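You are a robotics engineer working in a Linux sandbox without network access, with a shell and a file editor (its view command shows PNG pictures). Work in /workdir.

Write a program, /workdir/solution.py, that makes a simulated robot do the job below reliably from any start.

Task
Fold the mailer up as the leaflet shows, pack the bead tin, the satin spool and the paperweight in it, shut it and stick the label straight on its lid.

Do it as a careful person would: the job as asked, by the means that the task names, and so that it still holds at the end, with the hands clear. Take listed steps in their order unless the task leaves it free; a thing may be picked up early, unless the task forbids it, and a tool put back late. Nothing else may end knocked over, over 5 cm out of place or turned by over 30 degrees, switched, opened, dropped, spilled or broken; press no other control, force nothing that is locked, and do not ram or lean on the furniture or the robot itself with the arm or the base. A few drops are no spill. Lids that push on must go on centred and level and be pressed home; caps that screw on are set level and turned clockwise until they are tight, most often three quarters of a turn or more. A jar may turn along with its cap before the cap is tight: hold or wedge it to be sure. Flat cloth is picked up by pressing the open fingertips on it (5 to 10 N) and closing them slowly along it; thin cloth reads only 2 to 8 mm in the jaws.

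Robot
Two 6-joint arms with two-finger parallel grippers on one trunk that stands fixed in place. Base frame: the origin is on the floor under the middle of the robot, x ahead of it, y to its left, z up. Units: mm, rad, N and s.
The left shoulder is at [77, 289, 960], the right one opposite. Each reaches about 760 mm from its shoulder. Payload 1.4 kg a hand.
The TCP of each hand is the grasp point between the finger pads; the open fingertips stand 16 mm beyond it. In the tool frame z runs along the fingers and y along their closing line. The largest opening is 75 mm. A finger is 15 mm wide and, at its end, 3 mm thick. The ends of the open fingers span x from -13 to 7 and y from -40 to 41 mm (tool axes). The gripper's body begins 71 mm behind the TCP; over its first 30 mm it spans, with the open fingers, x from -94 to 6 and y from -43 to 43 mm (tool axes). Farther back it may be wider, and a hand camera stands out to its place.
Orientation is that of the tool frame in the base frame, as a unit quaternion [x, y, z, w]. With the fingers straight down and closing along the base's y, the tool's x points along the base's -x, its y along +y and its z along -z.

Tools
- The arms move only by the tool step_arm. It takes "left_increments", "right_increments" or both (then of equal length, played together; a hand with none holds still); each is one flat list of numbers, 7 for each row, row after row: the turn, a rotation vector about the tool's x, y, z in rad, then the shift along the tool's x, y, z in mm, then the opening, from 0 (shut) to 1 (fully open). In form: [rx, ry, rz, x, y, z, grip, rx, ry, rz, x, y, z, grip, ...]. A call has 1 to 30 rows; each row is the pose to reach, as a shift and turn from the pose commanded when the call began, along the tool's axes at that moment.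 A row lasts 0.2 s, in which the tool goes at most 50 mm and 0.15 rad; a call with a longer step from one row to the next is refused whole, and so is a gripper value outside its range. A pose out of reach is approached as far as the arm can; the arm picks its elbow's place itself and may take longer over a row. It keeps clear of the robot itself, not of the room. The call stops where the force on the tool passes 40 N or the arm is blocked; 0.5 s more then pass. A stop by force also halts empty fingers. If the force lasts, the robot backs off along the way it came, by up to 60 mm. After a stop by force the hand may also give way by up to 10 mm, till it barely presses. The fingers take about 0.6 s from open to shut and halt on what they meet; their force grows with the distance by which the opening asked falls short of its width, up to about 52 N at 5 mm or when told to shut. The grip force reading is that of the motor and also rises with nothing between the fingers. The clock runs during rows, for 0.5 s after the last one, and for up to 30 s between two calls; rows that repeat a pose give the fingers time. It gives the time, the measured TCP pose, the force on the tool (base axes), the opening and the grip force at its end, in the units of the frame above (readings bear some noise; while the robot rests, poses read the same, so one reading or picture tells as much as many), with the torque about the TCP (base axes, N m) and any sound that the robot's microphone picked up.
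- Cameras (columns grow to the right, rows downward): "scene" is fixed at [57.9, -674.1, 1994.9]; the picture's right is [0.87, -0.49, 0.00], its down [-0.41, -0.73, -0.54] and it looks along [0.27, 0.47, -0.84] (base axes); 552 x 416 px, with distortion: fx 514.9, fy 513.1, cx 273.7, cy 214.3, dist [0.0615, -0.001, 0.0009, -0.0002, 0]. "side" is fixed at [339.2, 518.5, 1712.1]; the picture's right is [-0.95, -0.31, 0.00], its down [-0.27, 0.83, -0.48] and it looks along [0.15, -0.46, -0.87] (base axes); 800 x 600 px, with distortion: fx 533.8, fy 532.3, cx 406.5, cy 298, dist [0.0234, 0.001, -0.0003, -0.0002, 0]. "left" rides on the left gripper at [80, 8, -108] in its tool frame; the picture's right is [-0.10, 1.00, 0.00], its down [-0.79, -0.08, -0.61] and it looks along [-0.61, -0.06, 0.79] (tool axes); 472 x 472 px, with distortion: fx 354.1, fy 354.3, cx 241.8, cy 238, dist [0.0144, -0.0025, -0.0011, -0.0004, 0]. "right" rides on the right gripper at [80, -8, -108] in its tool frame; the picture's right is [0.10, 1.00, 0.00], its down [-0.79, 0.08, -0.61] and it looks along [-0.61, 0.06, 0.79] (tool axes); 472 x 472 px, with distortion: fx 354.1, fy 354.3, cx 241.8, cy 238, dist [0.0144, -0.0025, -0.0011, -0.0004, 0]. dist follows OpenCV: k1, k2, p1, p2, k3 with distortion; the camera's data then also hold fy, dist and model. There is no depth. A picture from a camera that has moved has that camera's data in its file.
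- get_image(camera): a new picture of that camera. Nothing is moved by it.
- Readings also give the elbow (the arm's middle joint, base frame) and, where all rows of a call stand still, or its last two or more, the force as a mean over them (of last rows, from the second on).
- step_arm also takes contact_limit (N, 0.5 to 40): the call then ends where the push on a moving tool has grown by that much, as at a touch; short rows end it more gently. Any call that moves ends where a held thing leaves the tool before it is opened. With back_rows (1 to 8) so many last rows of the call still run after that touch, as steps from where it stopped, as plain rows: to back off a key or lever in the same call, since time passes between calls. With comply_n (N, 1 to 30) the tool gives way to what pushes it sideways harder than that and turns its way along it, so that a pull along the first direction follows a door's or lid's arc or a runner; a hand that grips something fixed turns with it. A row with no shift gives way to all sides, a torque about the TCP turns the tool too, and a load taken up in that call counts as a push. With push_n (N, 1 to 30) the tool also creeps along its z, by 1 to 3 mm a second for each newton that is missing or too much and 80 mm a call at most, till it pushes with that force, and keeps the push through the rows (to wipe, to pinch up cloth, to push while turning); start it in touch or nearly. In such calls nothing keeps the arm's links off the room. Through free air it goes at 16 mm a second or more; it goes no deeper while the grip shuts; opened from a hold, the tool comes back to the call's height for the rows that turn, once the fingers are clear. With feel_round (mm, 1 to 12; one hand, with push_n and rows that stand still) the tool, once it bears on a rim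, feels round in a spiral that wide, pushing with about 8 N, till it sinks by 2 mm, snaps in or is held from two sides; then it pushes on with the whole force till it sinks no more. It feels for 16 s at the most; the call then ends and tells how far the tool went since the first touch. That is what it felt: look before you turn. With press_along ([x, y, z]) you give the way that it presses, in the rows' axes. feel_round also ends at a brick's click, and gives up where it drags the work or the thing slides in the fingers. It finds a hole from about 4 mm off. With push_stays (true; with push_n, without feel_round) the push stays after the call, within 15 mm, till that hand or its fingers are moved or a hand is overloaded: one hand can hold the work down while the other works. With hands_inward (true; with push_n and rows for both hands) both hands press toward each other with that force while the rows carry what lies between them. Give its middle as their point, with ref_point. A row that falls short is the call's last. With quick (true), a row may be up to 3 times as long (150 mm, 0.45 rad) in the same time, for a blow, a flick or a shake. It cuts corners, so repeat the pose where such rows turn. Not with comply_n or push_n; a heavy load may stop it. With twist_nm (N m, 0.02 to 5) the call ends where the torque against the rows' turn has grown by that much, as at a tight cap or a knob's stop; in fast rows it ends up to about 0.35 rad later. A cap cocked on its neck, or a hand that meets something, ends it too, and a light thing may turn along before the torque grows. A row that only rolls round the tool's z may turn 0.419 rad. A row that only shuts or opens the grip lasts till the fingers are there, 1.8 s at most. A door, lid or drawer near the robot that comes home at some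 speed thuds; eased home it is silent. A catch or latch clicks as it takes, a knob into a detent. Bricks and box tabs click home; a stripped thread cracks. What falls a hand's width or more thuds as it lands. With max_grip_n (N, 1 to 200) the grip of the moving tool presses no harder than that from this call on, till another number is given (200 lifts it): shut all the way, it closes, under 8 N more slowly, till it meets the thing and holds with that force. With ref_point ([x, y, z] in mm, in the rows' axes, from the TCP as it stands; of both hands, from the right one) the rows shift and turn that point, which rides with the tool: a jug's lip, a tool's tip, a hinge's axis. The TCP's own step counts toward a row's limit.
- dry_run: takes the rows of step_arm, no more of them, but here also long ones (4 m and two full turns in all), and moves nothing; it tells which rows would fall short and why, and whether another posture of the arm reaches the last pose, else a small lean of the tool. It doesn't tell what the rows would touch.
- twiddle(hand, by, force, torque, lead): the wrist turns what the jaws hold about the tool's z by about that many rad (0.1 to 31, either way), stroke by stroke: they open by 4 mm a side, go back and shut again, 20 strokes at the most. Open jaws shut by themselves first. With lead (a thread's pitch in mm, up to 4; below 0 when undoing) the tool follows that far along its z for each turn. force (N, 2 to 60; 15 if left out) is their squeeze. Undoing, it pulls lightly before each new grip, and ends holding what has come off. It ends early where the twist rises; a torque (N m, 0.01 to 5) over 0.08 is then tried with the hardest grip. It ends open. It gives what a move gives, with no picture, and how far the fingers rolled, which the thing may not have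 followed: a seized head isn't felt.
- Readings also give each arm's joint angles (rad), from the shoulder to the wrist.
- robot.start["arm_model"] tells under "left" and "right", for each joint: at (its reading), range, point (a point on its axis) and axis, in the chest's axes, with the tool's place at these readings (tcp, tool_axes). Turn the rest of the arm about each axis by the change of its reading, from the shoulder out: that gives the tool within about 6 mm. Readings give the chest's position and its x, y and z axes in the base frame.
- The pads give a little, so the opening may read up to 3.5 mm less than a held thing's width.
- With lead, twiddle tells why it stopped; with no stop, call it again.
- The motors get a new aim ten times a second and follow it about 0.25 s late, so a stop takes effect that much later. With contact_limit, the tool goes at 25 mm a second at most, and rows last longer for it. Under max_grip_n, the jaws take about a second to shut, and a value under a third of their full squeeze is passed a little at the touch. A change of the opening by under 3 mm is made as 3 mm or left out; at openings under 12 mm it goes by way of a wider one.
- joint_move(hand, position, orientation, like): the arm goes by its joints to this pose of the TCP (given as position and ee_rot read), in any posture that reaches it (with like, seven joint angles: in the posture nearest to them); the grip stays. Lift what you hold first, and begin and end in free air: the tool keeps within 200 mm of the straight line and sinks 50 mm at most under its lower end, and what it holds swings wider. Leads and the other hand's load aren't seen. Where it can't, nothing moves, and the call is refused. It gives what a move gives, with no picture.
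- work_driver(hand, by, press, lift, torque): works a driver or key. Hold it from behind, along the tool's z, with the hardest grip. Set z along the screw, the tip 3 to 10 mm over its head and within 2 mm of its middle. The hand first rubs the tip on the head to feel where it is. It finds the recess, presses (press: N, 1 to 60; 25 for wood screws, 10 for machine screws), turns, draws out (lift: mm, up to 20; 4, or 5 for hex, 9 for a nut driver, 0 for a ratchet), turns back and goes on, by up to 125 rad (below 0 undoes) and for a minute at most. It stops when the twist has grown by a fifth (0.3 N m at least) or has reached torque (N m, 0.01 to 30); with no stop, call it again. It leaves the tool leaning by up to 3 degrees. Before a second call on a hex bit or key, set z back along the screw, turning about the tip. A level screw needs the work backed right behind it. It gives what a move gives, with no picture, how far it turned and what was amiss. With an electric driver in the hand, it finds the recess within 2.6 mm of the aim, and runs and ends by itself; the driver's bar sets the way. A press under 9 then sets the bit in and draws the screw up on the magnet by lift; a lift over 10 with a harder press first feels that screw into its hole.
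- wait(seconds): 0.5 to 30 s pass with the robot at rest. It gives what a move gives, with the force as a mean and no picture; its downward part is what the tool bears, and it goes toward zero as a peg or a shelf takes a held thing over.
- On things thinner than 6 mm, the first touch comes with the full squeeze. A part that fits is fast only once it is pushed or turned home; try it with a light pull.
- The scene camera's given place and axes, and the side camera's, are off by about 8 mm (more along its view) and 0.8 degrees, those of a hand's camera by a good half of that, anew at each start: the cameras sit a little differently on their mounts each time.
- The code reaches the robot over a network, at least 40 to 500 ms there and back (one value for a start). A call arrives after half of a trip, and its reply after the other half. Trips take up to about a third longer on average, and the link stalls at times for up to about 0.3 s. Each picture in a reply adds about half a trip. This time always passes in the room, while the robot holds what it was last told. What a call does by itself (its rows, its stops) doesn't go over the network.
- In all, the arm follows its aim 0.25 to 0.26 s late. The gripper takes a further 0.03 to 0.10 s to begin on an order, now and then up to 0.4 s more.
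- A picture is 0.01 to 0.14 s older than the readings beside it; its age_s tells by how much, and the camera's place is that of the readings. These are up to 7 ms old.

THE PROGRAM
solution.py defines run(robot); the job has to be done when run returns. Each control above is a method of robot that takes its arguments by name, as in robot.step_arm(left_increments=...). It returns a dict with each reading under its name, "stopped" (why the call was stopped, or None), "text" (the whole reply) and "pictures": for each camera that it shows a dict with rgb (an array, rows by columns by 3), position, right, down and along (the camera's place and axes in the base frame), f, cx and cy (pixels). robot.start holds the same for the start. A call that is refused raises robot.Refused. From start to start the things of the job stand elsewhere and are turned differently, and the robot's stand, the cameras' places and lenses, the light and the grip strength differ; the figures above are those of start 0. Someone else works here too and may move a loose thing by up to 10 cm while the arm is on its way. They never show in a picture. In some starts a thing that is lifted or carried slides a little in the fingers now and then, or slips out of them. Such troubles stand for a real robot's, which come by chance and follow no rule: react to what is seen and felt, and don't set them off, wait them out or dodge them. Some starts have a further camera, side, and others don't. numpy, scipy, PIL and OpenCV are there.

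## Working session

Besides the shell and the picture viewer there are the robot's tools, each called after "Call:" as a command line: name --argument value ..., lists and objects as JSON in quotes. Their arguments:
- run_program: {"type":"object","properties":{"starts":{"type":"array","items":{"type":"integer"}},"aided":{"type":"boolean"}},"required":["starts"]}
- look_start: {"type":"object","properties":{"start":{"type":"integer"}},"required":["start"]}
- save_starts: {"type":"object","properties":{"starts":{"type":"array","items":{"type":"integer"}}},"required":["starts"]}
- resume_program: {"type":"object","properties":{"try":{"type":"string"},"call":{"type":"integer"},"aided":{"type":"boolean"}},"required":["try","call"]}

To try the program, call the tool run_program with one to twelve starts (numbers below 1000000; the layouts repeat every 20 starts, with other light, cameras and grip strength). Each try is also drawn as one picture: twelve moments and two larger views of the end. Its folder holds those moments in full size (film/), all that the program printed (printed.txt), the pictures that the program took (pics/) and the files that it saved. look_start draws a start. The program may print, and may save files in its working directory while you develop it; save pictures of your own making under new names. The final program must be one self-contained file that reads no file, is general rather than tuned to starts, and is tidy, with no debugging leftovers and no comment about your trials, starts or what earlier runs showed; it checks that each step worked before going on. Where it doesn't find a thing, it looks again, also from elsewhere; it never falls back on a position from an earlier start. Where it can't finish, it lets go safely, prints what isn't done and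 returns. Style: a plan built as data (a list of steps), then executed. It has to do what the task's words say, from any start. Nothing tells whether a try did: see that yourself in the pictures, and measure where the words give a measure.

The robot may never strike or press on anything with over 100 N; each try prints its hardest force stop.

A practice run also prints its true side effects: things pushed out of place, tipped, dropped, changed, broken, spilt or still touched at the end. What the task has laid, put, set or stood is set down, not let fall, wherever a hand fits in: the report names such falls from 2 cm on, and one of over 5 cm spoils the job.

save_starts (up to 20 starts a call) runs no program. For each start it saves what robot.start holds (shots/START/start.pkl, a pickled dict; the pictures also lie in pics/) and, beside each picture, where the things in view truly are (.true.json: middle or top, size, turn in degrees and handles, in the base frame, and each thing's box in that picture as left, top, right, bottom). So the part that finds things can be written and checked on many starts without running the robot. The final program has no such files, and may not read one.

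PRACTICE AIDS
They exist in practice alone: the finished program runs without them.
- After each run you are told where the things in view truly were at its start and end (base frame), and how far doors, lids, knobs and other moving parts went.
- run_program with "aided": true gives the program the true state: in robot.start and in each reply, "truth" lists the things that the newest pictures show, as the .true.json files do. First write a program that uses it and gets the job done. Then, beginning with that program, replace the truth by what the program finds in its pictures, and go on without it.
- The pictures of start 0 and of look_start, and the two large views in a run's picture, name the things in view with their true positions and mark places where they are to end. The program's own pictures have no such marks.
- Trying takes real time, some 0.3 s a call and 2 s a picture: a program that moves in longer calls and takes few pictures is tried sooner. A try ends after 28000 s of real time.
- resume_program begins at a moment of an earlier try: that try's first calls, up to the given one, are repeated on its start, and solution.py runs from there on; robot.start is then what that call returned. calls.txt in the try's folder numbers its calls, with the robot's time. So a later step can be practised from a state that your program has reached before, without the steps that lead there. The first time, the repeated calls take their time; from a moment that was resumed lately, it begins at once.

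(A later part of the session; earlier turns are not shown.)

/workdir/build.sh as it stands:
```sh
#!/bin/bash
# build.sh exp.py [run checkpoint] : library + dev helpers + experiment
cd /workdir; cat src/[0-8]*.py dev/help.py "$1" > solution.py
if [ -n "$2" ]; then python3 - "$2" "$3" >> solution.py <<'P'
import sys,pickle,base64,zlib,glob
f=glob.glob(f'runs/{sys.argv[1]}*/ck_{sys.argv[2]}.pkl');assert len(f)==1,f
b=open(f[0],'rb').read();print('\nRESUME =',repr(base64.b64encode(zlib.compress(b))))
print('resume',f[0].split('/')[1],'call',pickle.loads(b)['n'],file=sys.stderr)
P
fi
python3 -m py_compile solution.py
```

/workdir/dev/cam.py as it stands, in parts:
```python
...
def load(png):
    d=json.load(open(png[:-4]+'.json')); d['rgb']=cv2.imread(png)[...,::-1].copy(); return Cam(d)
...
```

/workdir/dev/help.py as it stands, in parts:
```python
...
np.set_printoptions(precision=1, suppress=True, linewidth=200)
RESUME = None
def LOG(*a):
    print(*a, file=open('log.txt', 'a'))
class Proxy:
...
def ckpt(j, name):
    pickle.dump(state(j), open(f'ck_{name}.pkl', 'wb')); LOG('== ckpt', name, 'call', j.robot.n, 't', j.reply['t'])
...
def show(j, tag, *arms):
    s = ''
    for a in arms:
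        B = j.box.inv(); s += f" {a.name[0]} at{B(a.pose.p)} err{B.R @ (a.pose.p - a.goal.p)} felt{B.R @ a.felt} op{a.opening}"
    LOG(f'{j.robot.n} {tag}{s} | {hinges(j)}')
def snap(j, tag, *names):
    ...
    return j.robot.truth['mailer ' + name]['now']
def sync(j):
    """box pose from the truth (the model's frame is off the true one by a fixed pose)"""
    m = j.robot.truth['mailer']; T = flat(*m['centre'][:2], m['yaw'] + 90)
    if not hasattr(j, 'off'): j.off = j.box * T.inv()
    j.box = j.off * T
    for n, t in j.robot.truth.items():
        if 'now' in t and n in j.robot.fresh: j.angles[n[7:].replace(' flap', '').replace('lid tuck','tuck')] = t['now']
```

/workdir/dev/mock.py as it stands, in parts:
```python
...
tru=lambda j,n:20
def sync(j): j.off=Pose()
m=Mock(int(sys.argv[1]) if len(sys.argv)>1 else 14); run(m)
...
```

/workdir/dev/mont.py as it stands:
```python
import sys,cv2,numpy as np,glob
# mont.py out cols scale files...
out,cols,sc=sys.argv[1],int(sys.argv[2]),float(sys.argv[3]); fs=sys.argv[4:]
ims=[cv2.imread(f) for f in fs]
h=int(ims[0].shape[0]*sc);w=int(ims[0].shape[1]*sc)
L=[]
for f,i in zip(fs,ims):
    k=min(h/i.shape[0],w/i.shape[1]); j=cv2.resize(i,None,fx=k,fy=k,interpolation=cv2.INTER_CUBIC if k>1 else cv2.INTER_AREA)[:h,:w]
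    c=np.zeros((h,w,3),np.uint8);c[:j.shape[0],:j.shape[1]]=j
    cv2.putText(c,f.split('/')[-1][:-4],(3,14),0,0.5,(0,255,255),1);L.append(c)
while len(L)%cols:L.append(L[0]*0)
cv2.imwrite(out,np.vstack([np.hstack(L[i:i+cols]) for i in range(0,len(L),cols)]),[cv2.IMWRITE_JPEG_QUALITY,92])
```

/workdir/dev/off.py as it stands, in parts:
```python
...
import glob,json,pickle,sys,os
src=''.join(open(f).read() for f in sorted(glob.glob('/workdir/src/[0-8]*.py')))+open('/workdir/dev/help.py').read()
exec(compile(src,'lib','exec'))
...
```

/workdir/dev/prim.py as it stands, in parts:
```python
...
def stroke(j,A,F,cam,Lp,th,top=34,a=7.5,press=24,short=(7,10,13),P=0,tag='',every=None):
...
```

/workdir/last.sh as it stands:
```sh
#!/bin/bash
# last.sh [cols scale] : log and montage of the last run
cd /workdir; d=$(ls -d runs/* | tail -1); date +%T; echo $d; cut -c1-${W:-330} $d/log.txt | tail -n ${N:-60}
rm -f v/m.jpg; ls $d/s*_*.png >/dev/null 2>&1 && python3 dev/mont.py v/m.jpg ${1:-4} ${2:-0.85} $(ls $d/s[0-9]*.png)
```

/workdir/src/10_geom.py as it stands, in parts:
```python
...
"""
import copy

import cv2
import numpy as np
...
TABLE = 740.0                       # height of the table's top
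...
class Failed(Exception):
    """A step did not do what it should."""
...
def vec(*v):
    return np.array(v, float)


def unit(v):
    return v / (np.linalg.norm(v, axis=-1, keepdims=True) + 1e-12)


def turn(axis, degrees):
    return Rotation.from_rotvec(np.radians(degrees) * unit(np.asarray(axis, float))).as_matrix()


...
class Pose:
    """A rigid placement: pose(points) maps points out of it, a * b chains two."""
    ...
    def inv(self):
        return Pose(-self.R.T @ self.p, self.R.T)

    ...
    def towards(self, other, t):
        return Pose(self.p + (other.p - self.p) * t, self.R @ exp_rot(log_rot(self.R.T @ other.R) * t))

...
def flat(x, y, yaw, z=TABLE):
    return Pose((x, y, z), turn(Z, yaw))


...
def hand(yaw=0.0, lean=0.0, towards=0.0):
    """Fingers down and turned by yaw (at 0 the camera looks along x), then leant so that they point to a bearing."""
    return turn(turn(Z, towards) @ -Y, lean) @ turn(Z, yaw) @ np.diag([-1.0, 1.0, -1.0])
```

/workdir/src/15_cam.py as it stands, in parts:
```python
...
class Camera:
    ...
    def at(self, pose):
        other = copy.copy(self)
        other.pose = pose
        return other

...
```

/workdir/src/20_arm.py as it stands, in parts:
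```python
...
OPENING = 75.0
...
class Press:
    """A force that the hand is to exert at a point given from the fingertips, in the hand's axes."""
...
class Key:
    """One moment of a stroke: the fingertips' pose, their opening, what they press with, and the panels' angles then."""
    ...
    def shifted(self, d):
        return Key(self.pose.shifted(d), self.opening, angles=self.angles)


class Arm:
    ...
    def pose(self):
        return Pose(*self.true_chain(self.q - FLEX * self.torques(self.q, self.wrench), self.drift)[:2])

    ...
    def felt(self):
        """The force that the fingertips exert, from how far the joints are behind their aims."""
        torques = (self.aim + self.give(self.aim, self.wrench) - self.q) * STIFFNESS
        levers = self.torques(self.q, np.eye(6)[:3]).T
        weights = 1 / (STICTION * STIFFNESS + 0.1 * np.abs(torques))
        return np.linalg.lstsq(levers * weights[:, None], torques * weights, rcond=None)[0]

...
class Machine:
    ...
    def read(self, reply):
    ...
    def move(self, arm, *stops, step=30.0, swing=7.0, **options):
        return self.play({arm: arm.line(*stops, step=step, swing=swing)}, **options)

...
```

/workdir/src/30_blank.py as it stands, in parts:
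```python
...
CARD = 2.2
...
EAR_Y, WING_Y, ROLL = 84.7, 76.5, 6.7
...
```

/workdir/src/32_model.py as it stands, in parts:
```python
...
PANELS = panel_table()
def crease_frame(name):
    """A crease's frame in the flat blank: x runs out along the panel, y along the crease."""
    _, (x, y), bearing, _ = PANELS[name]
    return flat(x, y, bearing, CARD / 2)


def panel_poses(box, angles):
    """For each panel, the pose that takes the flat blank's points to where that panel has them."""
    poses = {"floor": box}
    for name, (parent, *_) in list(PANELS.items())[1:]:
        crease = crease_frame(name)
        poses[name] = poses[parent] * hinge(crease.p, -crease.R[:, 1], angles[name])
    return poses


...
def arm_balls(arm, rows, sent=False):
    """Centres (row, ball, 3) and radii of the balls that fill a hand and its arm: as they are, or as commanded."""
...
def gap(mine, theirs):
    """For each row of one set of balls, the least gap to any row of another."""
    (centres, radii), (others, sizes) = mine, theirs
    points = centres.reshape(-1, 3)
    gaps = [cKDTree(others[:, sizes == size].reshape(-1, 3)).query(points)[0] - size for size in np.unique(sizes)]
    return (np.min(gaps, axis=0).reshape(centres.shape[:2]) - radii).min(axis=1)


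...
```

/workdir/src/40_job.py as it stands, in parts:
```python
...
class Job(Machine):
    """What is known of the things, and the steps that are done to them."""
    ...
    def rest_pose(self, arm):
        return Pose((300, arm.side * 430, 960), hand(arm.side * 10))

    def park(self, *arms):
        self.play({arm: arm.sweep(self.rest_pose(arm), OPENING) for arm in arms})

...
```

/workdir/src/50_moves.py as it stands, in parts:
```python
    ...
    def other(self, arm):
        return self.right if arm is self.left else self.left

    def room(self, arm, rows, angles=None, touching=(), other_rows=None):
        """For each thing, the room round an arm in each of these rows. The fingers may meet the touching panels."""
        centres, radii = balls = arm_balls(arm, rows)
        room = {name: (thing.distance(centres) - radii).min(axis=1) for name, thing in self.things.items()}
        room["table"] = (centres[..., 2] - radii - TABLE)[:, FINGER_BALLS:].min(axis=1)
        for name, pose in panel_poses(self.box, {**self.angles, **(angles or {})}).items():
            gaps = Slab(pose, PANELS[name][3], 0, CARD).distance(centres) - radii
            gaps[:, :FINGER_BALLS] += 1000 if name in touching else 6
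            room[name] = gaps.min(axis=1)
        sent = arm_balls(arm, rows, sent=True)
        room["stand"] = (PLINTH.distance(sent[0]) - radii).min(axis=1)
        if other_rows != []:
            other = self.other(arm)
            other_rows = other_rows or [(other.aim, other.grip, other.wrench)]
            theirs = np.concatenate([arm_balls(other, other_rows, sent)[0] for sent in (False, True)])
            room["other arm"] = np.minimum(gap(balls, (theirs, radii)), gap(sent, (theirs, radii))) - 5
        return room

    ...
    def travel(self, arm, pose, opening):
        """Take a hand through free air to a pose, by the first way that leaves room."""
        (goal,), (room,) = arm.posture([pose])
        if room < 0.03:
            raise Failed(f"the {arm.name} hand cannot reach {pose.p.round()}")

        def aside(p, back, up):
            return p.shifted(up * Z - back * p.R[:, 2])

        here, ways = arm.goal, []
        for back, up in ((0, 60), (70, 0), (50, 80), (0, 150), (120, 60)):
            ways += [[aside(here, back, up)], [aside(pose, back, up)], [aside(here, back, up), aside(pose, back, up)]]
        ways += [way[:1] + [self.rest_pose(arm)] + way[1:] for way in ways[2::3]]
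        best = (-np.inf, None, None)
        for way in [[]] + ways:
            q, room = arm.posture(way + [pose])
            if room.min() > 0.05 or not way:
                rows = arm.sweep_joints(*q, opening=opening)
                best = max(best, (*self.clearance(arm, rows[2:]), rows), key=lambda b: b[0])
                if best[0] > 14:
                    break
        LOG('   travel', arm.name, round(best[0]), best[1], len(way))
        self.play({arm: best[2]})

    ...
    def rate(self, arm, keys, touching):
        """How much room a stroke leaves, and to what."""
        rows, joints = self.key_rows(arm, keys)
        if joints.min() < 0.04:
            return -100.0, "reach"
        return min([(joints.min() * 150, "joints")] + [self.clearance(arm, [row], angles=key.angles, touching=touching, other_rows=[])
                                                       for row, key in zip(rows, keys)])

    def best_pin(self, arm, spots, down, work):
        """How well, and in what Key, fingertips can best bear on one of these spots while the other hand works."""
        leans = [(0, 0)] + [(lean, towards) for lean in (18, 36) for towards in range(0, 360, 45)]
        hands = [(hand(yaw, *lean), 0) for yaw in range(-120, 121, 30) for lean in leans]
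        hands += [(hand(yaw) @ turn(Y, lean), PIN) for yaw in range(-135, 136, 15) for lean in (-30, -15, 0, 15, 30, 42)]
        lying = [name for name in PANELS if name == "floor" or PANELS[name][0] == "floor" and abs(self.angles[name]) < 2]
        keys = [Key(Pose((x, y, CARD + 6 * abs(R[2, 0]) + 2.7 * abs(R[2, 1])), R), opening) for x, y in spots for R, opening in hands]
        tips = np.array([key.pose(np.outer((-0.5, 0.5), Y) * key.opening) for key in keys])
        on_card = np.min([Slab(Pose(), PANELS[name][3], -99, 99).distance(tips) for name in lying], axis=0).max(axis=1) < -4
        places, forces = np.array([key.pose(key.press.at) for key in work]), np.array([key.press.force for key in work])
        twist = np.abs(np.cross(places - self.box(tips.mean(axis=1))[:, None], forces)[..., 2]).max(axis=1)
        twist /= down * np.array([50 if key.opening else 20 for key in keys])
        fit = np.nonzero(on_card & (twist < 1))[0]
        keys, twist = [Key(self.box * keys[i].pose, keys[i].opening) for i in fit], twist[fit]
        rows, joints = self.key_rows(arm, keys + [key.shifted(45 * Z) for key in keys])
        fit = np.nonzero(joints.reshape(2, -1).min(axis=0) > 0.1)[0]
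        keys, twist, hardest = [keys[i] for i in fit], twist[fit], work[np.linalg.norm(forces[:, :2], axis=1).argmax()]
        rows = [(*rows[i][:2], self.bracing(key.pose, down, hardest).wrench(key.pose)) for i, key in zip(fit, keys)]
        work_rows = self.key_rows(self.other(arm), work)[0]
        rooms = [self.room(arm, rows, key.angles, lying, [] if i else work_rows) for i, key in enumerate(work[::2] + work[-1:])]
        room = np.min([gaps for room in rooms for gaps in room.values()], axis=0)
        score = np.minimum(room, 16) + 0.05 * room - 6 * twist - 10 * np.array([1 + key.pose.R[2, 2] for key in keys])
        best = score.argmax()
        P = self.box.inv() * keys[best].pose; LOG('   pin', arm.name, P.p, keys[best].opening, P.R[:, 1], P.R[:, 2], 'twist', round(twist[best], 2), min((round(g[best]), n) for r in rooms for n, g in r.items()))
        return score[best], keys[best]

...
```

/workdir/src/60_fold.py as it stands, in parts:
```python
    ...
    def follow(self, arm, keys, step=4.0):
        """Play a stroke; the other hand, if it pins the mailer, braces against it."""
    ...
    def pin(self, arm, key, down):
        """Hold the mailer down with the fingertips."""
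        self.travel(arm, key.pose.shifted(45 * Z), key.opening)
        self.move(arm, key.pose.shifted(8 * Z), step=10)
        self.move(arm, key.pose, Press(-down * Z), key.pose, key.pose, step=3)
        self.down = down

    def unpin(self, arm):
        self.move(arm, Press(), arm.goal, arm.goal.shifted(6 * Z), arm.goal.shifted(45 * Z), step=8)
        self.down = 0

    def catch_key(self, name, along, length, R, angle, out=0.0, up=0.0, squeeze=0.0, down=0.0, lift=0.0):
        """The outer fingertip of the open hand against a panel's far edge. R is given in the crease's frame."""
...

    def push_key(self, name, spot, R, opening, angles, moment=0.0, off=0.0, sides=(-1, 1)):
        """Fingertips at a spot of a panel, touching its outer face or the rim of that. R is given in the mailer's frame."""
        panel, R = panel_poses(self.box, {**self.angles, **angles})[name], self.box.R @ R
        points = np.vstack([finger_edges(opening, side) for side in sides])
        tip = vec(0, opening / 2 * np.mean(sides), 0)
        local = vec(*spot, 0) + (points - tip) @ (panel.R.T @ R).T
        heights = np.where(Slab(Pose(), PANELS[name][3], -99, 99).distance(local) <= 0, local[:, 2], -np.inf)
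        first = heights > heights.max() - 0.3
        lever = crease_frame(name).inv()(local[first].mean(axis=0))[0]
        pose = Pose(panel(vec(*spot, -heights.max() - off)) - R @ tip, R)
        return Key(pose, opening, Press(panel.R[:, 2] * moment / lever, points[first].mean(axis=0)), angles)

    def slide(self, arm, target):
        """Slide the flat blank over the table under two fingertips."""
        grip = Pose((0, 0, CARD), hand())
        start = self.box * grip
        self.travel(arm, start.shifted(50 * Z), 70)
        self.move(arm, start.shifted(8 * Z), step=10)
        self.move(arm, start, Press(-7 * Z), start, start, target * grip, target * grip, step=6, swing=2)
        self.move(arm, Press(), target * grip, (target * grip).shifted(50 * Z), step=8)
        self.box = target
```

```bash
cd /workdir && python3 - <<'E'
p='/workdir/src/50_moves.py'; s=open(p).read()
s=s.replace('''            theirs = np.concatenate([arm_balls(other, other_rows, sent)[0] for sent in (False, True)])
            room["other arm"] = np.minimum(gap(balls, (theirs, radii)), gap(sent, (theirs, radii))) - 5
''','''            theirs, theirs_sent = arm_balls(other, other_rows), arm_balls(other, other_rows, sent=True)
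            room["other arm"] = np.min([gap(balls, theirs), gap(sent, theirs) + 9, gap(balls, theirs_sent) + 9, gap(sent, theirs_sent) + 9], axis=0)
''')
open(p,'w').write(s)
E
./build.sh dev/e4.py 025_start14 cal && time python3 dev/mock.py && grep -v "^[0-9]" /tmp/mock/log.txt | cut -c1-200
```

```text
mock t 145 ok
   travel left 66 floor 0
== ckpt slid call 70 t 15.600000000000001
(np.float64(44.685953823139805), 'right front ear')
   pin left [ 10.  -40.    5.8] 0 [-0.9  0.1  0.4] [-0.4 -0.4 -0.8] twist 0.02 (8, 'other arm')
   travel right 44 front wall 0
   travel left 55 floor 0
   pin left [70.   0.   5.2] 60.0 [-1.  0.  0.] [-0.  -0.5 -0.9] twist 0.26 (19, 'lid')
   travel left 43 back wall 0
   travel right 25 other arm 1
== ckpt front call 105 t 144.7resume 025_start14 call 64

real	0m8.605s
user	0m8.627s
sys	0m0.144s
```

Call:
resume_program --try "025_start14" --call 64 --aided true

```text
start 14: the program ran to its end; ended at 153 s after 13 calls; force stops 1, the hardest at 40 N; side effects: order box is still touched; picture: runs/034_start14/film.png
truly, at the start (base frame, mm): mailer middle [356.0, 108.0, 741.0], turned -88.0 degrees; bead tin middle [399.0, -214.0, 758.0], turned -74.0 degrees; mailer inside top [360.0, 108.0, 743.0], turned -88.0 degrees; satin spool middle [312.0, -230.0, 758.0], turned -74.0 degrees; paperweight middle [482.0, -185.0, 758.0], turned -68.0 degrees; label middle [371.0, 424.0, 815.0], turned -107.0 degrees; mailer left outer wall middle [352.0, 228.0, 741.0], turned to -0.0 degrees (shut 90.0, open 0.0); mailer left wall top middle [350.0, 263.0, 741.0], turned to 0.0 degrees (shut 90.0, open 0.0); mailer left front ear middle [268.0, 213.0, 741.0], turned to -0.0 degrees (shut 90.0, open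 0.0); mailer left back ear middle [436.0, 220.0, 741.0], turned to 0.0 degrees (shut 90.0, open 0.0); mailer front wall middle [271.0, 105.0, 741.0], turned to 0.0 degrees (shut 90.0, open 0.0); mailer left inner wall middle [349.0, 297.0, 741.0], turned to 0.0 degrees (shut 90.0, open 0.0); mailer back wall middle [442.0, 111.0, 741.0], turned to -0.0 degrees (shut 90.0, open 0.0); mailer left lid wing middle [522.0, 215.0, 741.0], turned to 0.0 degrees (shut 90.0, open 0.0); mailer lid middle [526.0, 115.0, 741.0], turned to -0.0 degrees (shut 90.0, open 0.0); mailer right outer wall middle [361.0, -12.0, 741.0], turned to -0.0 degrees (shut 90.0, open 0.0)
truly, at the end (base frame, mm): mailer middle [382.0, 94.0, 741.0], turned -86.0 degrees; bead tin middle [399.0, -214.0, 758.0], turned -74.0 degrees; mailer inside top [386.0, 94.0, 743.0], turned -86.0 degrees; satin spool middle [312.0, -230.0, 758.0], turned -74.0 degrees; paperweight middle [482.0, -185.0, 758.0], turned -68.0 degrees; label middle [371.0, 424.0, 815.0], turned -107.0 degrees; mailer front wall middle [297.0, 88.0, 744.0], turned to 4.1 degrees (shut 90.0, open 0.0); mailer back wall middle [467.0, 99.0, 742.0], turned to 0.0 degrees (shut 90.0, open 0.0); mailer right front ear middle [305.0, -20.0, 744.0], turned to 0.0 degrees (shut 90.0, open 0.0); mailer right back ear middle [473.0, -9.0, 742.0], turned to 0.2 degrees (shut 90.0, open 0.0); mailer right outer wall middle [389.0, -26.0, 742.0], turned to 0.0 degrees (shut 90.0, open 0.0); mailer right wall top middle [392.0, -61.0, 742.0], turned to -0.0 degrees (shut 90.0, open 0.0); mailer lid middle [551.0, 105.0, 742.0], turned to -0.0 degrees (shut 90.0, open 0.0); mailer left back ear middle [459.0, 208.0, 742.0], turned to 0.0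 degrees (shut 90.0, open 0.0); mailer left outer wall middle [374.0, 214.0, 742.0], turned to 0.2 degrees (shut 90.0, open 0.0); mailer left front ear middle [291.0, 197.0, 744.0], turned to -0.0 degrees (shut 90.0, open 0.0)
truly, parts that move: mailer left outer wall turns from 90 (shut) to 0 (open) degrees: -0 at the start, -0 to 0.3 on the way, 0.2 at the end; mailer left wall top turns from 90 (shut) to 0 (open) degrees: 0 at the start, 0 to 0 on the way, 0 at the end; mailer left front ear turns from 90 (shut) to 0 (open) degrees: -0 at the start, -0 to -0 on the way, -0 at the end; mailer left back ear turns from 90 (shut) to 0 (open) degrees: 0 at the start, 0 to 0 on the way, 0 at the end; mailer front wall turns from 90 (shut) to 0 (open) degrees: 0 at the start, 0 to 4.1 on the way, 4.1 at the end; mailer left inner wall turns from 90 (shut) to 0 (open) degrees: 0 at the start, 0 to 0 on the way, -0 at the end; mailer back wall turns from 90 (shut) to 0 (open) degrees: -0 at the start, -0 to -0 on the way, 0 at the end; mailer left lid wing turns from 90 (shut) to 0 (open) degrees: 0 at the start, 0 to 0 on the way, 0 at the end
EXC
```

```bash
cd /workdir && N=44 W=150 ./last.sh 4 0.8
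```

```text
00:34:02
runs/034_start14
   travel left 66 floor 0
67 drag l at[ 37.8 -14.9   3.2] err[-5.7 -0.4  1. ] felt[ 3.6 -1.1 -7.8] op69.9 | M383,98,741 3 t0 
68 drag l at[ 39.6 -15.1   3.7] err[-3.9 -0.6  1.5] felt[ 0.8 -0.3 -8. ] op69.9 | M383,98,741 3 t0 
== ckpt slid call 70 t 129.8
(np.float64(43.83829931286641), 'stand')
   pin left [ 30.  -40.    5.8] 0 [-0.9  0.1  0.4] [-0.4 -0.4 -0.8] twist 0.02 (14, 'back wall')
   travel right 29 stand 0
   travel left 55 floor 0
75 hold l at[ 33.3 -39.5   8.3] err[3.3 0.5 2.5] felt[ -0.3  -0.2 -18.1] op0.0 | M383,98,741 3 t0 
76 edge r at[-108.4  -44.     4. ] err[-2.4 -4.  -0.3] felt[17.7  0.4 -3.1] op25.3 | M383,97,741 3 t0 
   call 77 ['stops so far: 1, the hardest at 40 N', 'stopped in row 15 (left hand): the force on the tool passed its limit at 40 N (the readings are f
Traceback (most recent call last):
  File "solution.py", line 919, in run
    experiment(j)
    ~~~~~~~~~~^^^
  File "solution.py", line 947, in experiment
    j.follow(R, [k(a, 0, 0, 17, 0, min(4,.3*a)) for a in range(2,31,2)]); show(j,'up',R)
    ~~~~~~~~^^^^^^^^^^^^^^^^^^^^^^^^^^^^^^^^^^^^^^^^^^^^^^^^^^^^^^^^^^^^
  File "solution.py", line 798, in follow
    return self.play(rows)
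           ~~~~~~~~~^^^^^^
  File "solution.py", line 379, in play
    raise Failed(f"the arm stopped short: {self.reply['stopped'] or 'out of reach'}")
<run_path>.Failed: the arm stopped short: stopped in row 15 (left hand): the force on the tool passed its limit at 40 N (the readings are from after t
```

```bash
cd /workdir && grep "call 77" runs/034_start14/log.txt | cut -c1-600; python3 dev/mont.py v/m.jpg 2 1 $(ls runs/034_start14/film/*.png | sed -n '3p;11p'); python3 -c "
import json;d=json.load(open([f for f in __import__('glob').glob('shots/14/**/*side*true.json',recursive=True)+__import__('glob').glob('shots/14/**/*scene*true.json',recursive=True)][0]));print([(t['name'],t.get('centre'),t.get('size')) for t in (d if isinstance(d,list) else d['things']) if not t['name'].startswith('mailer')])"
```

```text
   call 77 ['stops so far: 1, the hardest at 40 N', 'stopped in row 15 (left hand): the force on the tool passed its limit at 40 N (the readings are from after the stop); the commanded pose is now the measured one'] stopped in row 15 (left hand): the force on the tool passed its limit at 40 N (the readings are from after the stop); the commanded pose is now the measured one
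[('bead tin', [399.0, -214.0, 758.0], [48.0, 48.0, 18.0]), ('satin spool', [312.0, -230.0, 758.0], [50.0, 50.0, 18.0]), ('paperweight', [482.0, -185.0, 758.0], [48.0, 48.0, 18.0]), ('label', [371.0, 424.0, 815.0], [60.0, 90.0, 0.0])]
```

View /workdir/v/m.jpg

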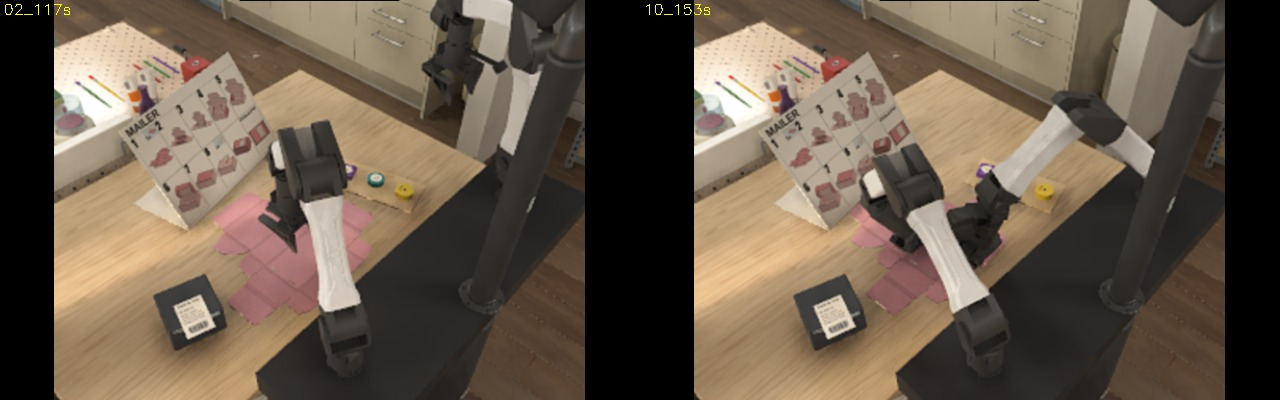

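```bash
cd /workdir && cat > dev/e4.py <<'E'
from functools import partial
def experiment(j):
    L,R=j.arms
    sync(j)
    for op,d,dn,ff in ((70,vec(12,0,0),8,0),(70,vec(0,12,0),8,0),(0,vec(0,-12,0),8,0)):
        S=j.box*Pose((0,0,CARD),hand()); b0=j.box.p
        j.travel(L,S.shifted(30*Z),op); j.move(L,S.shifted(8*Z),step=10); j.move(L,S,Press(-dn*Z),S,S); p0=L.pose.p; out=[]
        for i in range(1,5):
            j.move(L,S.shifted(d*i),S.shifted(d*i),step=5); sync(j); out.append('%.0f/%.0f f%.1f/%.1f'%((L.pose.p-p0)@unit(d),(j.box.p-b0)@unit(d),L.felt@unit(d),L.felt[2]))
        LOG(op,d,out)
        j.move(L,Press(),L.pose,L.pose.shifted(30*Z),step=8); sync(j)
    j.park(L); ckpt(j,'slid')
    def k(lean,side,*a): return j.catch_key('front wall',40,63.4,turn(Y,lean)@turn(X,side)@hand(-90),*a)
    work=[k(17,0,0,0,0,10),k(17,0,30,0,0,10,0,3)]
    room,key=j.best_pin(L,[(30,-40)],15,work)
    j.travel(R,k(17,0,0,4,30).pose,24); j.pin(L,key,15); ckpt(j,'pinned')
    for name,l0,l1,side in (('const17',17,17,0),('side',12,12,-20),('const8',8,8,0),('roll',7,25,0)):
        j.follow(R,[k(l0,side,0,5,15),k(l0,side,0,5,6)],step=10)
        j.follow(R, [k(l0,side,0,4),k(l0,side,0,4,0,0,3),k(l0,side,0,0,0,9,3),k(l0,side,0,0,0,9,3)]); out=[]
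        for a in range(2,25,2):
            ln=np.interp(a,(0,14),(l0,l1))
            j.follow(R,[k(ln,side,a,0,0,9,0,min(2.5,.2*a))]); f=tru(j,'front wall'); out.append('%.1f'%f)
            if f>13 or (a>5 and f<1): break
        LOG(name,' '.join(out),R.felt)
        if f>1: j.follow(R,[k(l0,side,b,0,0,9) for b in (8,4,2)])
        j.follow(R,[k(l0,side,2,0,8*(f<1)),k(l0,side,2,5,15)],step=10); LOG('  rest',tru(j,'front wall'))
E
./build.sh dev/e4.py 025_start14 cal && time python3 dev/mock.py && grep -v "^[0-9]" /tmp/mock/log.txt | cut -c1-200
```

```text
mock t 79 ok
   travel left 46 floor 0
   travel left 36 floor 0
   travel left 43 floor 0
== ckpt slid call 89 t 38.50000000000001
   pin left [ 30.  -40.    4.2] 0 [-0.9  0.5  0.1] [-0.2 -0.2 -1. ] twist 0.0 (38, 'other arm')
   travel right 2 stand 3
   travel left 58 floor 0
== ckpt pinned call 93 t 51.50000000000001
const17 20.0 [ 0.  -0.   0.1]
  rest 20
side 20.0 [0.4 0.2 0.2]
  rest 20
const8 20.0 [ 0. -0.  0.]
  rest 20
roll 20.0 [-0. -0.  0.]
  rest 20resume 025_start14 call 64

real	0m2.582s
user	0m2.600s
sys	0m0.081s
```

Call:
resume_program --try "025_start14" --call 64 --aided true

```text
start 14: the program ran to its end; ended at 161 s after 26 calls; force stops 0; side effects: none; picture: runs/035_start14/film.png
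truly, at the start (base frame, mm): mailer middle [356.0, 108.0, 741.0], turned -88.0 degrees; bead tin middle [399.0, -214.0, 758.0], turned -74.0 degrees; mailer inside top [360.0, 108.0, 743.0], turned -88.0 degrees; satin spool middle [312.0, -230.0, 758.0], turned -74.0 degrees; paperweight middle [482.0, -185.0, 758.0], turned -68.0 degrees; label middle [371.0, 424.0, 815.0], turned -107.0 degrees; mailer left outer wall middle [352.0, 228.0, 741.0], turned to -0.0 degrees (shut 90.0, open 0.0); mailer left wall top middle [350.0, 263.0, 741.0], turned to 0.0 degrees (shut 90.0, open 0.0); mailer left front ear middle [268.0, 213.0, 741.0], turned to -0.0 degrees (shut 90.0, open 0.0); mailer left back ear middle [436.0, 220.0, 741.0], turned to 0.0 degrees (shut 90.0, open 0.0); mailer front wall middle [271.0, 105.0, 741.0], turned to 0.0 degrees (shut 90.0, open 0.0); mailer left inner wall middle [349.0, 297.0, 741.0], turned to 0.0 degrees (shut 90.0, open 0.0); mailer back wall middle [442.0, 111.0, 741.0], turned to -0.0 degrees (shut 90.0, open 0.0); mailer left lid wing middle [522.0, 215.0, 741.0], turned to 0.0 degrees (shut 90.0, open 0.0); mailer lid middle [526.0, 115.0, 741.0], turned to -0.0 degrees (shut 90.0, open 0.0); mailer right outer wall middle [361.0, -12.0, 741.0], turned to -0.0 degrees (shut 90.0, open 0.0)
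truly, at the end (base frame, mm): mailer middle [358.0, 117.0, 741.0], turned -88.0 degrees; bead tin middle [399.0, -214.0, 758.0], turned -74.0 degrees; mailer inside top [362.0, 117.0, 743.0], turned -88.0 degrees; satin spool middle [312.0, -230.0, 758.0], turned -74.0 degrees; paperweight middle [482.0, -185.0, 758.0], turned -68.0 degrees; label middle [371.0, 424.0, 815.0], turned -107.0 degrees; mailer front wall middle [273.0, 115.0, 742.0], turned to 0.1 degrees (shut 90.0, open 0.0); mailer right front ear middle [277.0, 6.0, 742.0], turned to 0.0 degrees (shut 90.0, open 0.0); mailer right outer wall middle [362.0, -3.0, 742.0], turned to 0.0 degrees (shut 90.0, open 0.0); mailer left front ear middle [271.0, 223.0, 742.0], turned to 0.0 degrees (shut 90.0, open 0.0); mailer right wall top middle [363.0, -38.0, 742.0], turned to 0.0 degrees (shut 90.0, open 0.0); mailer right inner wall middle [364.0, -72.0, 742.0], turned to 0.0 degrees (shut 90.0, open 0.0); mailer left outer wall middle [355.0, 237.0, 742.0], turned to 0.0 degrees (shut 90.0, open 0.0); mailer back wall middle [444.0, 120.0, 742.0], turned to 0.0 degrees (shut 90.0, open 0.0); mailer right back ear middle [445.0, 11.0, 742.0], turned to 0.0 degrees (shut 90.0, open 0.0); label feeder middle [408.0, 412.0, 777.0], turned -107.0 degrees
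truly, parts that move: mailer left outer wall turns from 90 (shut) to 0 (open) degrees: -0 at the start, -0 to 0.2 on the way, 0 at the end; mailer left wall top turns from 90 (shut) to 0 (open) degrees: 0 at the start, 0 to 0 on the way, 0 at the end; mailer left front ear turns from 90 (shut) to 0 (open) degrees: -0 at the start, -0 to -0 on the way, 0 at the end; mailer left back ear turns from 90 (shut) to 0 (open) degrees: 0 at the start, 0 to 0 on the way, 0 at the end; mailer front wall turns from 90 (shut) to 0 (open) degrees: 0 at the start, 0 to 0.1 on the way, 0.1 at the end; mailer left inner wall turns from 90 (shut) to 0 (open) degrees: 0 at the start, 0 to 0 on the way, 0 at the end; mailer back wall turns from 90 (shut) to 0 (open) degrees: -0 at the start, -0 to -0 on the way, 0 at the end; mailer left lid wing turns from 90 (shut) to 0 (open) degrees: 0 at the start, 0 to 0 on the way, 0 at the end
EXC
```

```bash
cd /workdir && N=44 W=250 ./last.sh 4 0.8
```

```text
00:36:49
runs/035_start14
   travel left 46 floor 0
70 [12.  0.  0.] ['1/0 f1.4/-8.9', '1/0 f2.7/-11.1', '2/0 f4.4/-11.3', '6/3 f5.4/-12.2']
   travel left 45 floor 0
70 [ 0. 12.  0.] ['1/0 f1.6/-7.9', '8/5 f2.4/-8.4', '16/11 f3.2/-8.3', '29/22 f3.2/-8.0']
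   travel left 46 floor 0
0 [  0. -12.   0.] ['1/0 f1.8/-10.2', '2/1 f3.9/-11.4', '8/6 f4.6/-11.3', '19/14 f4.7/-11.3']
== ckpt slid call 89 t 155.3
   pin left [ 30.  -40.    4.2] 0 [-0.9  0.5  0.1] [-0.2 -0.2 -1. ] twist 0.0 (38, 'other arm')
   travel right 4 stand 3
   call 90 ["right hand out of reach, approached as far as the arm can: row 25 (row 25: the arm would meet the robot's body; short by 6.0 mm and 0.017 rad)"] None
Traceback (most recent call last):
  File "solution.py", line 919, in run
    experiment(j)
    ~~~~~~~~~~^^^
  File "solution.py", line 946, in experiment
    j.travel(R,k(17,0,0,4,30).pose,24); j.pin(L,key,15); ckpt(j,'pinned')
    ~~~~~~~~^^^^^^^^^^^^^^^^^^^^^^^^^^
  File "solution.py", line 736, in travel
    self.play({arm: best[2]})
    ~~~~~~~~~^^^^^^^^^^^^^^^^
  File "solution.py", line 379, in play
    raise Failed(f"the arm stopped short: {self.reply['stopped'] or 'out of reach'}")
<run_path>.Failed: the arm stopped short: out of reach
```

```bash
cd /workdir && python3 - <<'E'
p='/workdir/src/60_fold.py'; s=open(p).read()
i=s.index('    def slide')
s=s[:i]+'''    def stroke(self, options, touching, spots, down=14.0):
        """Of these (arm, keys), play the one that leaves most room, while the other hand pins the mailer at one of the spots."""
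        rated = sorted(((*self.rate(arm, keys, touching), i) for i, (arm, keys) in enumerate(options)), key=lambda r: -min(r[0], 16) + 0.01 * r[2])
        best = (-np.inf,)
        for room, what, i in rated[:5]:
            if min(room, 16) > best[0] + 2 and room > -20:
                arm, keys = options[i]
                score, pin = self.best_pin(self.other(arm), spots(keys), down, keys)
                best = max(best, (min(room, score, 16), i, pin, room, what), key=lambda b: b[0])
        LOG('  stroke', touching, best[:2], best[3:], [(round(r[0]), r[1], r[2]) for r in rated[:6]])
        if best[0] < -8:
            raise Failed(f"there is no room to fold the {touching[0]}")
        (arm, keys), pin = options[best[1]], best[2]
        holder = self.other(arm)
        self.pin(holder, pin, down); show(self,'pin',holder)
        self.travel(arm, keys[0].pose, keys[0].opening)
        for part in np.array_split(np.arange(1, len(keys)), 5 if DEBUG else 1):
            self.follow(arm, [keys[i] for i in part]); show(self,str({k[-9:]:round(v) for k,v in (keys[part[-1]].angles or {}).items()}),arm)
        self.travel(arm, self.rest_pose(arm), OPENING)
        self.unpin(holder)
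        self.travel(holder, self.rest_pose(holder), OPENING)

    def to_and_fro(self, start, peak):
        """Angles up from a little short of where a crease rests and back to short of where it will, with the share of its full load."""
        rest = max(start, rest_after(peak))
        up = np.linspace(max(start - 8, 0), peak, 2 + int((peak - start) / 11))
        back = np.linspace(peak, rest - 8, 5)
        return [(a, np.clip((a - start) / spring(min(start, 15) + 15), 0, 1)) for a in up] + [(a, max(0, (a - rest) / (peak - rest))) for a in back]

    def lift_keys(self, name, along, length, R, peak, squeeze):
        """Catch a flat panel's far edge with a fingertip, lift it till it takes a set, and let it down again."""
        key, lift = partial(self.catch_key, name, along, length, R), strength(name) / length
        keys = [key(0, 4, 30), key(0, 4, 5), key(0, 4), key(0, 4, 0, 0, 3), key(0, 0, 0, squeeze, 3), key(0, 0, 0, squeeze, 3)]
        keys += [key(a, 0, 0, squeeze, 0, lift * min(1, a / 14)) for a in np.linspace(0, peak, 6)[1:]]
        return keys + [key(a, 0, 0, squeeze) for a in (0.6 * peak, 0.25 * peak)] + [key(0.25 * peak), key(0.25 * peak, 4)]

    def pad_keys(self, name, along, length, R, start, peak):
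        """Take a panel that is off the table round its crease with the pad of the outer finger."""
        crease, keys = crease_frame(name), []
        for a, load in self.to_and_fro(start, peak):
            spot = crease((length - np.interp(a, (10, 70), (3, 9)), along, 0))[:2]
            keys.append(self.push_key(name, spot, crease.R @ R, 24, {name: a}, load * strength(name), sides=(np.sign(R[0, 1]),)))
        return keys

    def around(self, keys, away):
        """A stroke with its way in from above and its way out."""
        return [keys[0].shifted(away + 30 * Z), keys[0].shifted(away), *keys, keys[-1].shifted(away), keys[-1].shifted(away + 30 * Z)]

    def bend_ear(self, wall):
        """Give one of a flat wall's ears a set, so that a finger gets under it."""
        options, x = [], np.sign(PANELS[wall][1][0])
        for arm in self.arms:
            for side, s in (("left", 1), ("right", -1)):
                name = f"{side} {wall.split()[0]} ear"
                for R in (turn(Y, back) @ hand(yaw) for back in (12,) for yaw in (90, -90)):
                    start, keys = self.angles[name], []
                    if start < 7:
                        start, keys = 8, self.lift_keys(name, 6 * x * s, 50.4, R, 27, 8)
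                    push = self.around(self.pad_keys(name, 6 * x * s, 50.4, R, start, 55), 4 * self.crease(name).R[:, 0])
                    options.append((arm, keys + push[bool(keys):]))
        self.stroke(options, [f"{side} {wall.split()[0]} ear" for side in ("left", "right")], lambda keys: [(80 * x, y) for y in (-40, 0, 40)], 12)

    def start_wall(self, wall):
        """Lift a wall part way by the far edge of its bent ear."""
        ear = max((f"{side} {wall.split()[0]} ear" for side in ("left", "right")), key=self.angles.get)
        x, y = np.sign(PANELS[ear][1])
        options = []
        for arm in self.arms:
            for back, yaw in ((14, 90), (14, -90), (5, 90), (5, -90)):
                R = turn(Y, back) @ hand(yaw)
                keys = [self.push_key(ear, (x * np.interp(a, (0, 30), (113.5, 112)), y * (EAR_Y + 19.5)), crease_frame(wall).R @ R, 24,
                                      {wall: a, ear: self.angles[ear] + 6 * load}, load * strength(wall), sides=(np.sign(R[0, 1]),), about=wall)
                        for a, load in self.to_and_fro(self.angles[wall], 48)]
                options.append((arm, self.around(keys, 3 * self.crease(wall).R[:, 0])))
        self.stroke(options, [ear, ear.replace("back ear", "lid wing")], lambda keys: [(x * u, y * v) for u in (20, 0, -20) for v in (75, 40)])

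    def raise_front(self, peak):
        options = [(arm, self.around(self.pad_keys("front wall", along, 63.4, turn(Y, back) @ hand(yaw), self.angles["front wall"], peak), -4 * self.box.R[:, 0]))
                   for arm in self.arms for back in (17, 5) for yaw in (90, -90) for along in (arm.side * -45, arm.side * 45)]
        self.stroke(options, ["front wall"], lambda keys: [(x, y) for x in (25, 45, 70) for y in (-50, 0, 50)])

    def raise_back(self, peak):
        options = []
        for arm in self.arms:
            wing = f"{arm.name} lid wing"
            for R in (turn(Y, tilt) @ hand(yaw, lean, -90 * arm.side) for lean in (50, 35) for yaw in (0, 90, -90) for tilt in (0, -15)):
                keys = [self.push_key(wing, (180, arm.side * 115), R, 0, {"back wall": a, "lid": self.angles["lid"] + 11 * load, wing: self.angles[wing] + 16 * load},
                                      load * strength("back wall"), about="back wall") for a, load in self.to_and_fro(self.angles["back wall"], peak)]
                options.append((arm, self.around(keys, self.box.R @ vec(0, arm.side * 35, 0))))
        self.stroke(options, ["left lid wing", "right lid wing"], lambda keys: [(x, y) for x in (-15, 15) for y in (-170, -125, 125, 170)])

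'''+s[i:]
s=s.replace('''moment=0.0, off=0.0, sides=(-1, 1)):''','''moment=0.0, sides=(-1, 1), about=None):''')
s=s.replace('''        lever = crease_frame(name).inv()(local[first].mean(axis=0))[0]
        pose = Pose(panel(vec(*spot, -heights.max() - off)) - R @ tip, R)
        return Key(pose, opening, Press(panel.R[:, 2] * moment / lever, points[first].mean(axis=0)), angles)
''','''        pose, at = Pose(panel(vec(*spot, -heights.max())) - R @ tip, R), points[first].mean(axis=0)
        pose = pose.shifted(Z * max(0, TABLE - pose(points)[:, 2].min()))
        crease = poses[PANELS[about or name][0]] * crease_frame(about or name)
        lever = np.cross(pose(at) - crease.p, crease.R[:, 1])
        normal = unit(lever) if len(sides) == 2 or at[2] > -1 else -sides[0] * R[:, 1]
        return Key(pose, opening, Press(normal * moment / max(normal @ lever, 0.4 * np.linalg.norm(lever)), at), angles)
''').replace('''        panel, R = panel_poses(self.box, {**self.angles, **angles})[name], self.box.R @ R
''','''        poses = panel_poses(self.box, {**self.angles, **angles})
        panel, R = poses[name], self.box.R @ R
''')
open(p,'w').write(s)
p='/workdir/src/32_model.py'; s=open(p).read()
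s=s.replace('''def panel_poses(''','''def strength(name):
    """The moment at which a crease yields, in N mm."""
    outline = crease_frame(name).inv()(np.c_[PANELS[name][3], np.zeros(len(PANELS[name][3]))])
    return 1.25 * np.ptp(outline[outline[:, 0] < 3, 1])


def spring(peak):
    """By how many degrees a crease springs back."""
    return np.interp(peak, (0, 11, 24, 38, 66, 110, 180), (0, 11, 17, 23, 33, 41, 50))


def rest_after(peak):
    return peak - spring(peak)


def panel_poses(''')
open(p,'w').write(s)
p='/workdir/src/10_geom.py'; s=open(p).read()
s=s.replace("import copy\n","import copy\nfrom functools import partial\n"); open(p,'w').write(s)
p='/workdir/src/50_moves.py'; s=open(p).read()
s=s.replace('''        keys, twist = [Key(self.box''','''        if not len(fit):
            return -np.inf, None
        keys, twist = [Key(self.box''').replace('''        keys, twist, hardest =''','''        if not len(fit):
            return -np.inf, None
        keys, twist, hardest =''').replace("enumerate(work[::2] + work[-1:])","enumerate(work[::3] + [max(work, key=lambda key: sum(key.angles.values()))])")
s=s.replace("        LOG('   travel', arm.name, round(best[0]), best[1], len(way))\n","        if best[0] < 10: LOG('   travel', arm.name, round(best[0]), best[1], len(way))\n")
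open(p,'w').write(s)
p='/workdir/dev/help.py'; s=open(p).read()
s=s.replace("RESUME = None\n","RESUME = None\nDEBUG = True\n")
s+='''def slide_to(j, x, y, yaw, arm):
    for _ in range(3):
        sync(j); T = j.off * flat(x, y, yaw); D = j.box.inv() * T
        if np.linalg.norm(D.p) < 5 and abs(D.yaw) < 2: break
        j.slide(arm, T)
    sync(j); j.park(arm)
'''
open(p,'w').write(s)
p='/workdir/src/60_fold.py'; s=open(p).read()
i=s.index('    def slide')
s=s[:i]+'''    def slide(self, arm, target):
        """Slide the flat blank over the table under two fingertips."""
        grip = Pose((0, 0, CARD), hand())
        start, end = self.box * grip, self.box.towards(target, 1.2) * grip
        self.travel(arm, start.shifted(40 * Z), 70)
        self.move(arm, start.shifted(8 * Z), step=10)
        self.move(arm, start, Press(-7 * Z), start, start, Press(3 * unit(end.p - start.p) - 7 * Z), start, end, end, Press(-7 * Z), end, step=5, swing=2)
        self.move(arm, Press(), end, end.shifted(40 * Z), step=8)
        self.box = target
'''
open(p,'w').write(s)
p='/workdir/dev/mock.py'; s=open(p).read()
s=s.replace("def sync(j): j.off=Pose()","""def sync(j):
    j.off=Pose()
    for n,a in getattr(j,'peaks',{}).items(): j.angles[n]=max(j.angles[n],rest_after(a))
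_follow=Job.follow
def follow(j,arm,keys,**k):
    if not hasattr(j,'peaks'): j.peaks={}
    for key in keys:
        for n,a in (key.angles or {}).items(): j.peaks[n]=max(j.peaks.get(n,0),a)
    return _follow(j,arm,keys,**k)
Job.follow=follow""")
open(p,'w').write(s)
E
cat > dev/e4.py <<'E'
def experiment(j):
    L,R=j.arms
    slide_to(j,385,95,0,L); ckpt(j,'slid')
    j.bend_ear('front wall'); sync(j); ckpt(j,'fear')
    j.start_wall('front wall'); sync(j); ckpt(j,'fstart')
    j.raise_front(130); sync(j); snap(j,'f'); ckpt(j,'front')
    j.bend_ear('back wall'); sync(j); ckpt(j,'bear')
    j.start_wall('back wall'); sync(j); ckpt(j,'bstart')
    j.raise_back(130); sync(j); snap(j,'b'); ckpt(j,'back')
E
./build.sh dev/e4.py 025_start14 cal && time python3 dev/mock.py && grep -v "^[0-9]" /tmp/mock/log.txt | cut -c1-250
```

```text
mock t 272 ok
== ckpt slid call 69 t 14.100000000000003
   pin right [-80.    0.    2.2] 60.0 [0.7 0.7 0. ] [ 0.  0. -1.] twist 0.01 (41, 'other arm')
  stroke ['left front ear', 'right front ear'] (16, 1) (np.float64(18.015061567081386), 'left outer wall') [(18, 'left outer wall', 1), (18, 'right outer wall', 2), (18, 'right outer wall', 6), (-100, 'reach', 0), (-100, 'reach', 3), (-100, 'reach', 
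== ckpt fear call 81 t 50.7
   pin right [20.  40.   5.2] 60.0 [-1.  -0.3  0. ] [-0.1  0.5 -0.9] twist 0.45 (41, 'left back ear')
  stroke ['left front ear', 'left front ear'] (np.float64(14.013576716474365), 1) (np.float64(19.965157629805926), 'front wall') [(20, 'front wall', 1), (21, 'front wall', 3), (14, 'front wall', 2), (13, 'front wall', 0), (-100, 'reach', 4), (-100, '
== ckpt fstart call 93 t 89.90000000000002
   pin right [70.   0.   5.2] 60.0 [1.  0.3 0. ] [-0.1  0.5 -0.9] twist 0.25 (16, 'lid')
   pin right [ 70.  -50.    5.3] 0 [-0.5  0.7  0.5] [ 0.   0.6 -0.8] twist 0.07 (7, 'other arm')
   pin right [70.   0.   3.8] 0 [-0.   0.8  0.6] [ 0.   0.6 -0.8] twist 0.64 (20, 'other arm')
   pin right [ 70.  -50.    6.2] 60.0 [1.  0.3 0. ] [-0.2  0.6 -0.7] twist 0.03 (1, 'other arm')
   pin left [70.   0.   5.2] 60.0 [-1.  0.  0.] [-0.  -0.5 -0.9] twist 0.25 (19, 'lid')
  stroke ['front wall'] (np.float64(14.078190018593567), 10) (np.float64(39.69969868563185), 'right front ear') [(39, 'left front ear', 0), (22, 'right front ear', 1), (39, 'left front ear', 4), (22, 'right front ear', 5), (40, 'right front ear', 10)
== ckpt front call 106 t 132.1
   pin right [ 80.  -40.    3.5] 0 [-0.8 -0.5 -0.3] [ 0.2  0.2 -1. ] twist 0.02 (38, 'right lid wing')
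  stroke ['left back ear', 'right back ear'] (16, 1) (np.float64(26.11029117096613), 'left outer wall') [(26, 'left outer wall', 1), (26, 'right outer wall', 6), (-100, 'reach', 0), (-100, 'reach', 2), (-100, 'reach', 3), (-100, 'reach', 4)]
== ckpt bear call 118 t 171.90000000000003
   pin right [20.  75.   4.6] 0 [0.4 0.7 0.6] [ 0.4  0.4 -0.8] twist 0.58 (14, 'front wall')
   pin right [20.  75.   4.6] 0 [0.7 0.4 0.6] [ 0.4  0.4 -0.8] twist 0.55 (7, 'front wall')
  stroke ['left back ear', 'left lid wing'] (np.float64(9.195244893845773), 2) (np.float64(20.98104347357005), 'back wall') [(21, 'back wall', 2), (14, 'back wall', 3), (-100, 'reach', 0), (-100, 'reach', 1), (-100, 'reach', 4), (-100, 'reach', 5)]
== ckpt bstart call 130 t 210.10000000000005
   pin right [ -15.  -125.     6.2] 60.0 [1.  0.3 0. ] [-0.2  0.6 -0.7] twist 0.55 (3, 'right back ear')
   pin left [-15.  125.    5.2] 60.0 [-1.  -0.3  0. ] [ 0.1 -0.5 -0.9] twist 0.56 (10, 'left back ear')
   pin left [-15.  125.    5.2] 60.0 [-1.  -0.3  0. ] [ 0.1 -0.5 -0.9] twist 0.55 (10, 'left back ear')
   pin right [ -15.  -125.     6.2] 60.0 [1.  0.3 0. ] [-0.2  0.6 -0.7] twist 0.49 (3, 'right back ear')
   pin left [-15.  125.    5.2] 60.0 [-1.  -0.3  0. ] [ 0.1 -0.5 -0.9] twist 0.49 (10, 'left back ear')
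  stroke ['left lid wing', 'right lid wing'] (np.float64(6.552667109372822), 21) (np.float64(13.405670013845317), 'right lid wing') [(22, 'joints', 7), (22, 'table', 13), (28, 'right lid wing', 19), (13, 'left lid wing', 11), (13, 'right lid wing', 2
== ckpt back call 146 t 271.59999999999997resume 025_start14 call 64

real	0m28.788s
user	0m28.496s
sys	0m0.323s
```

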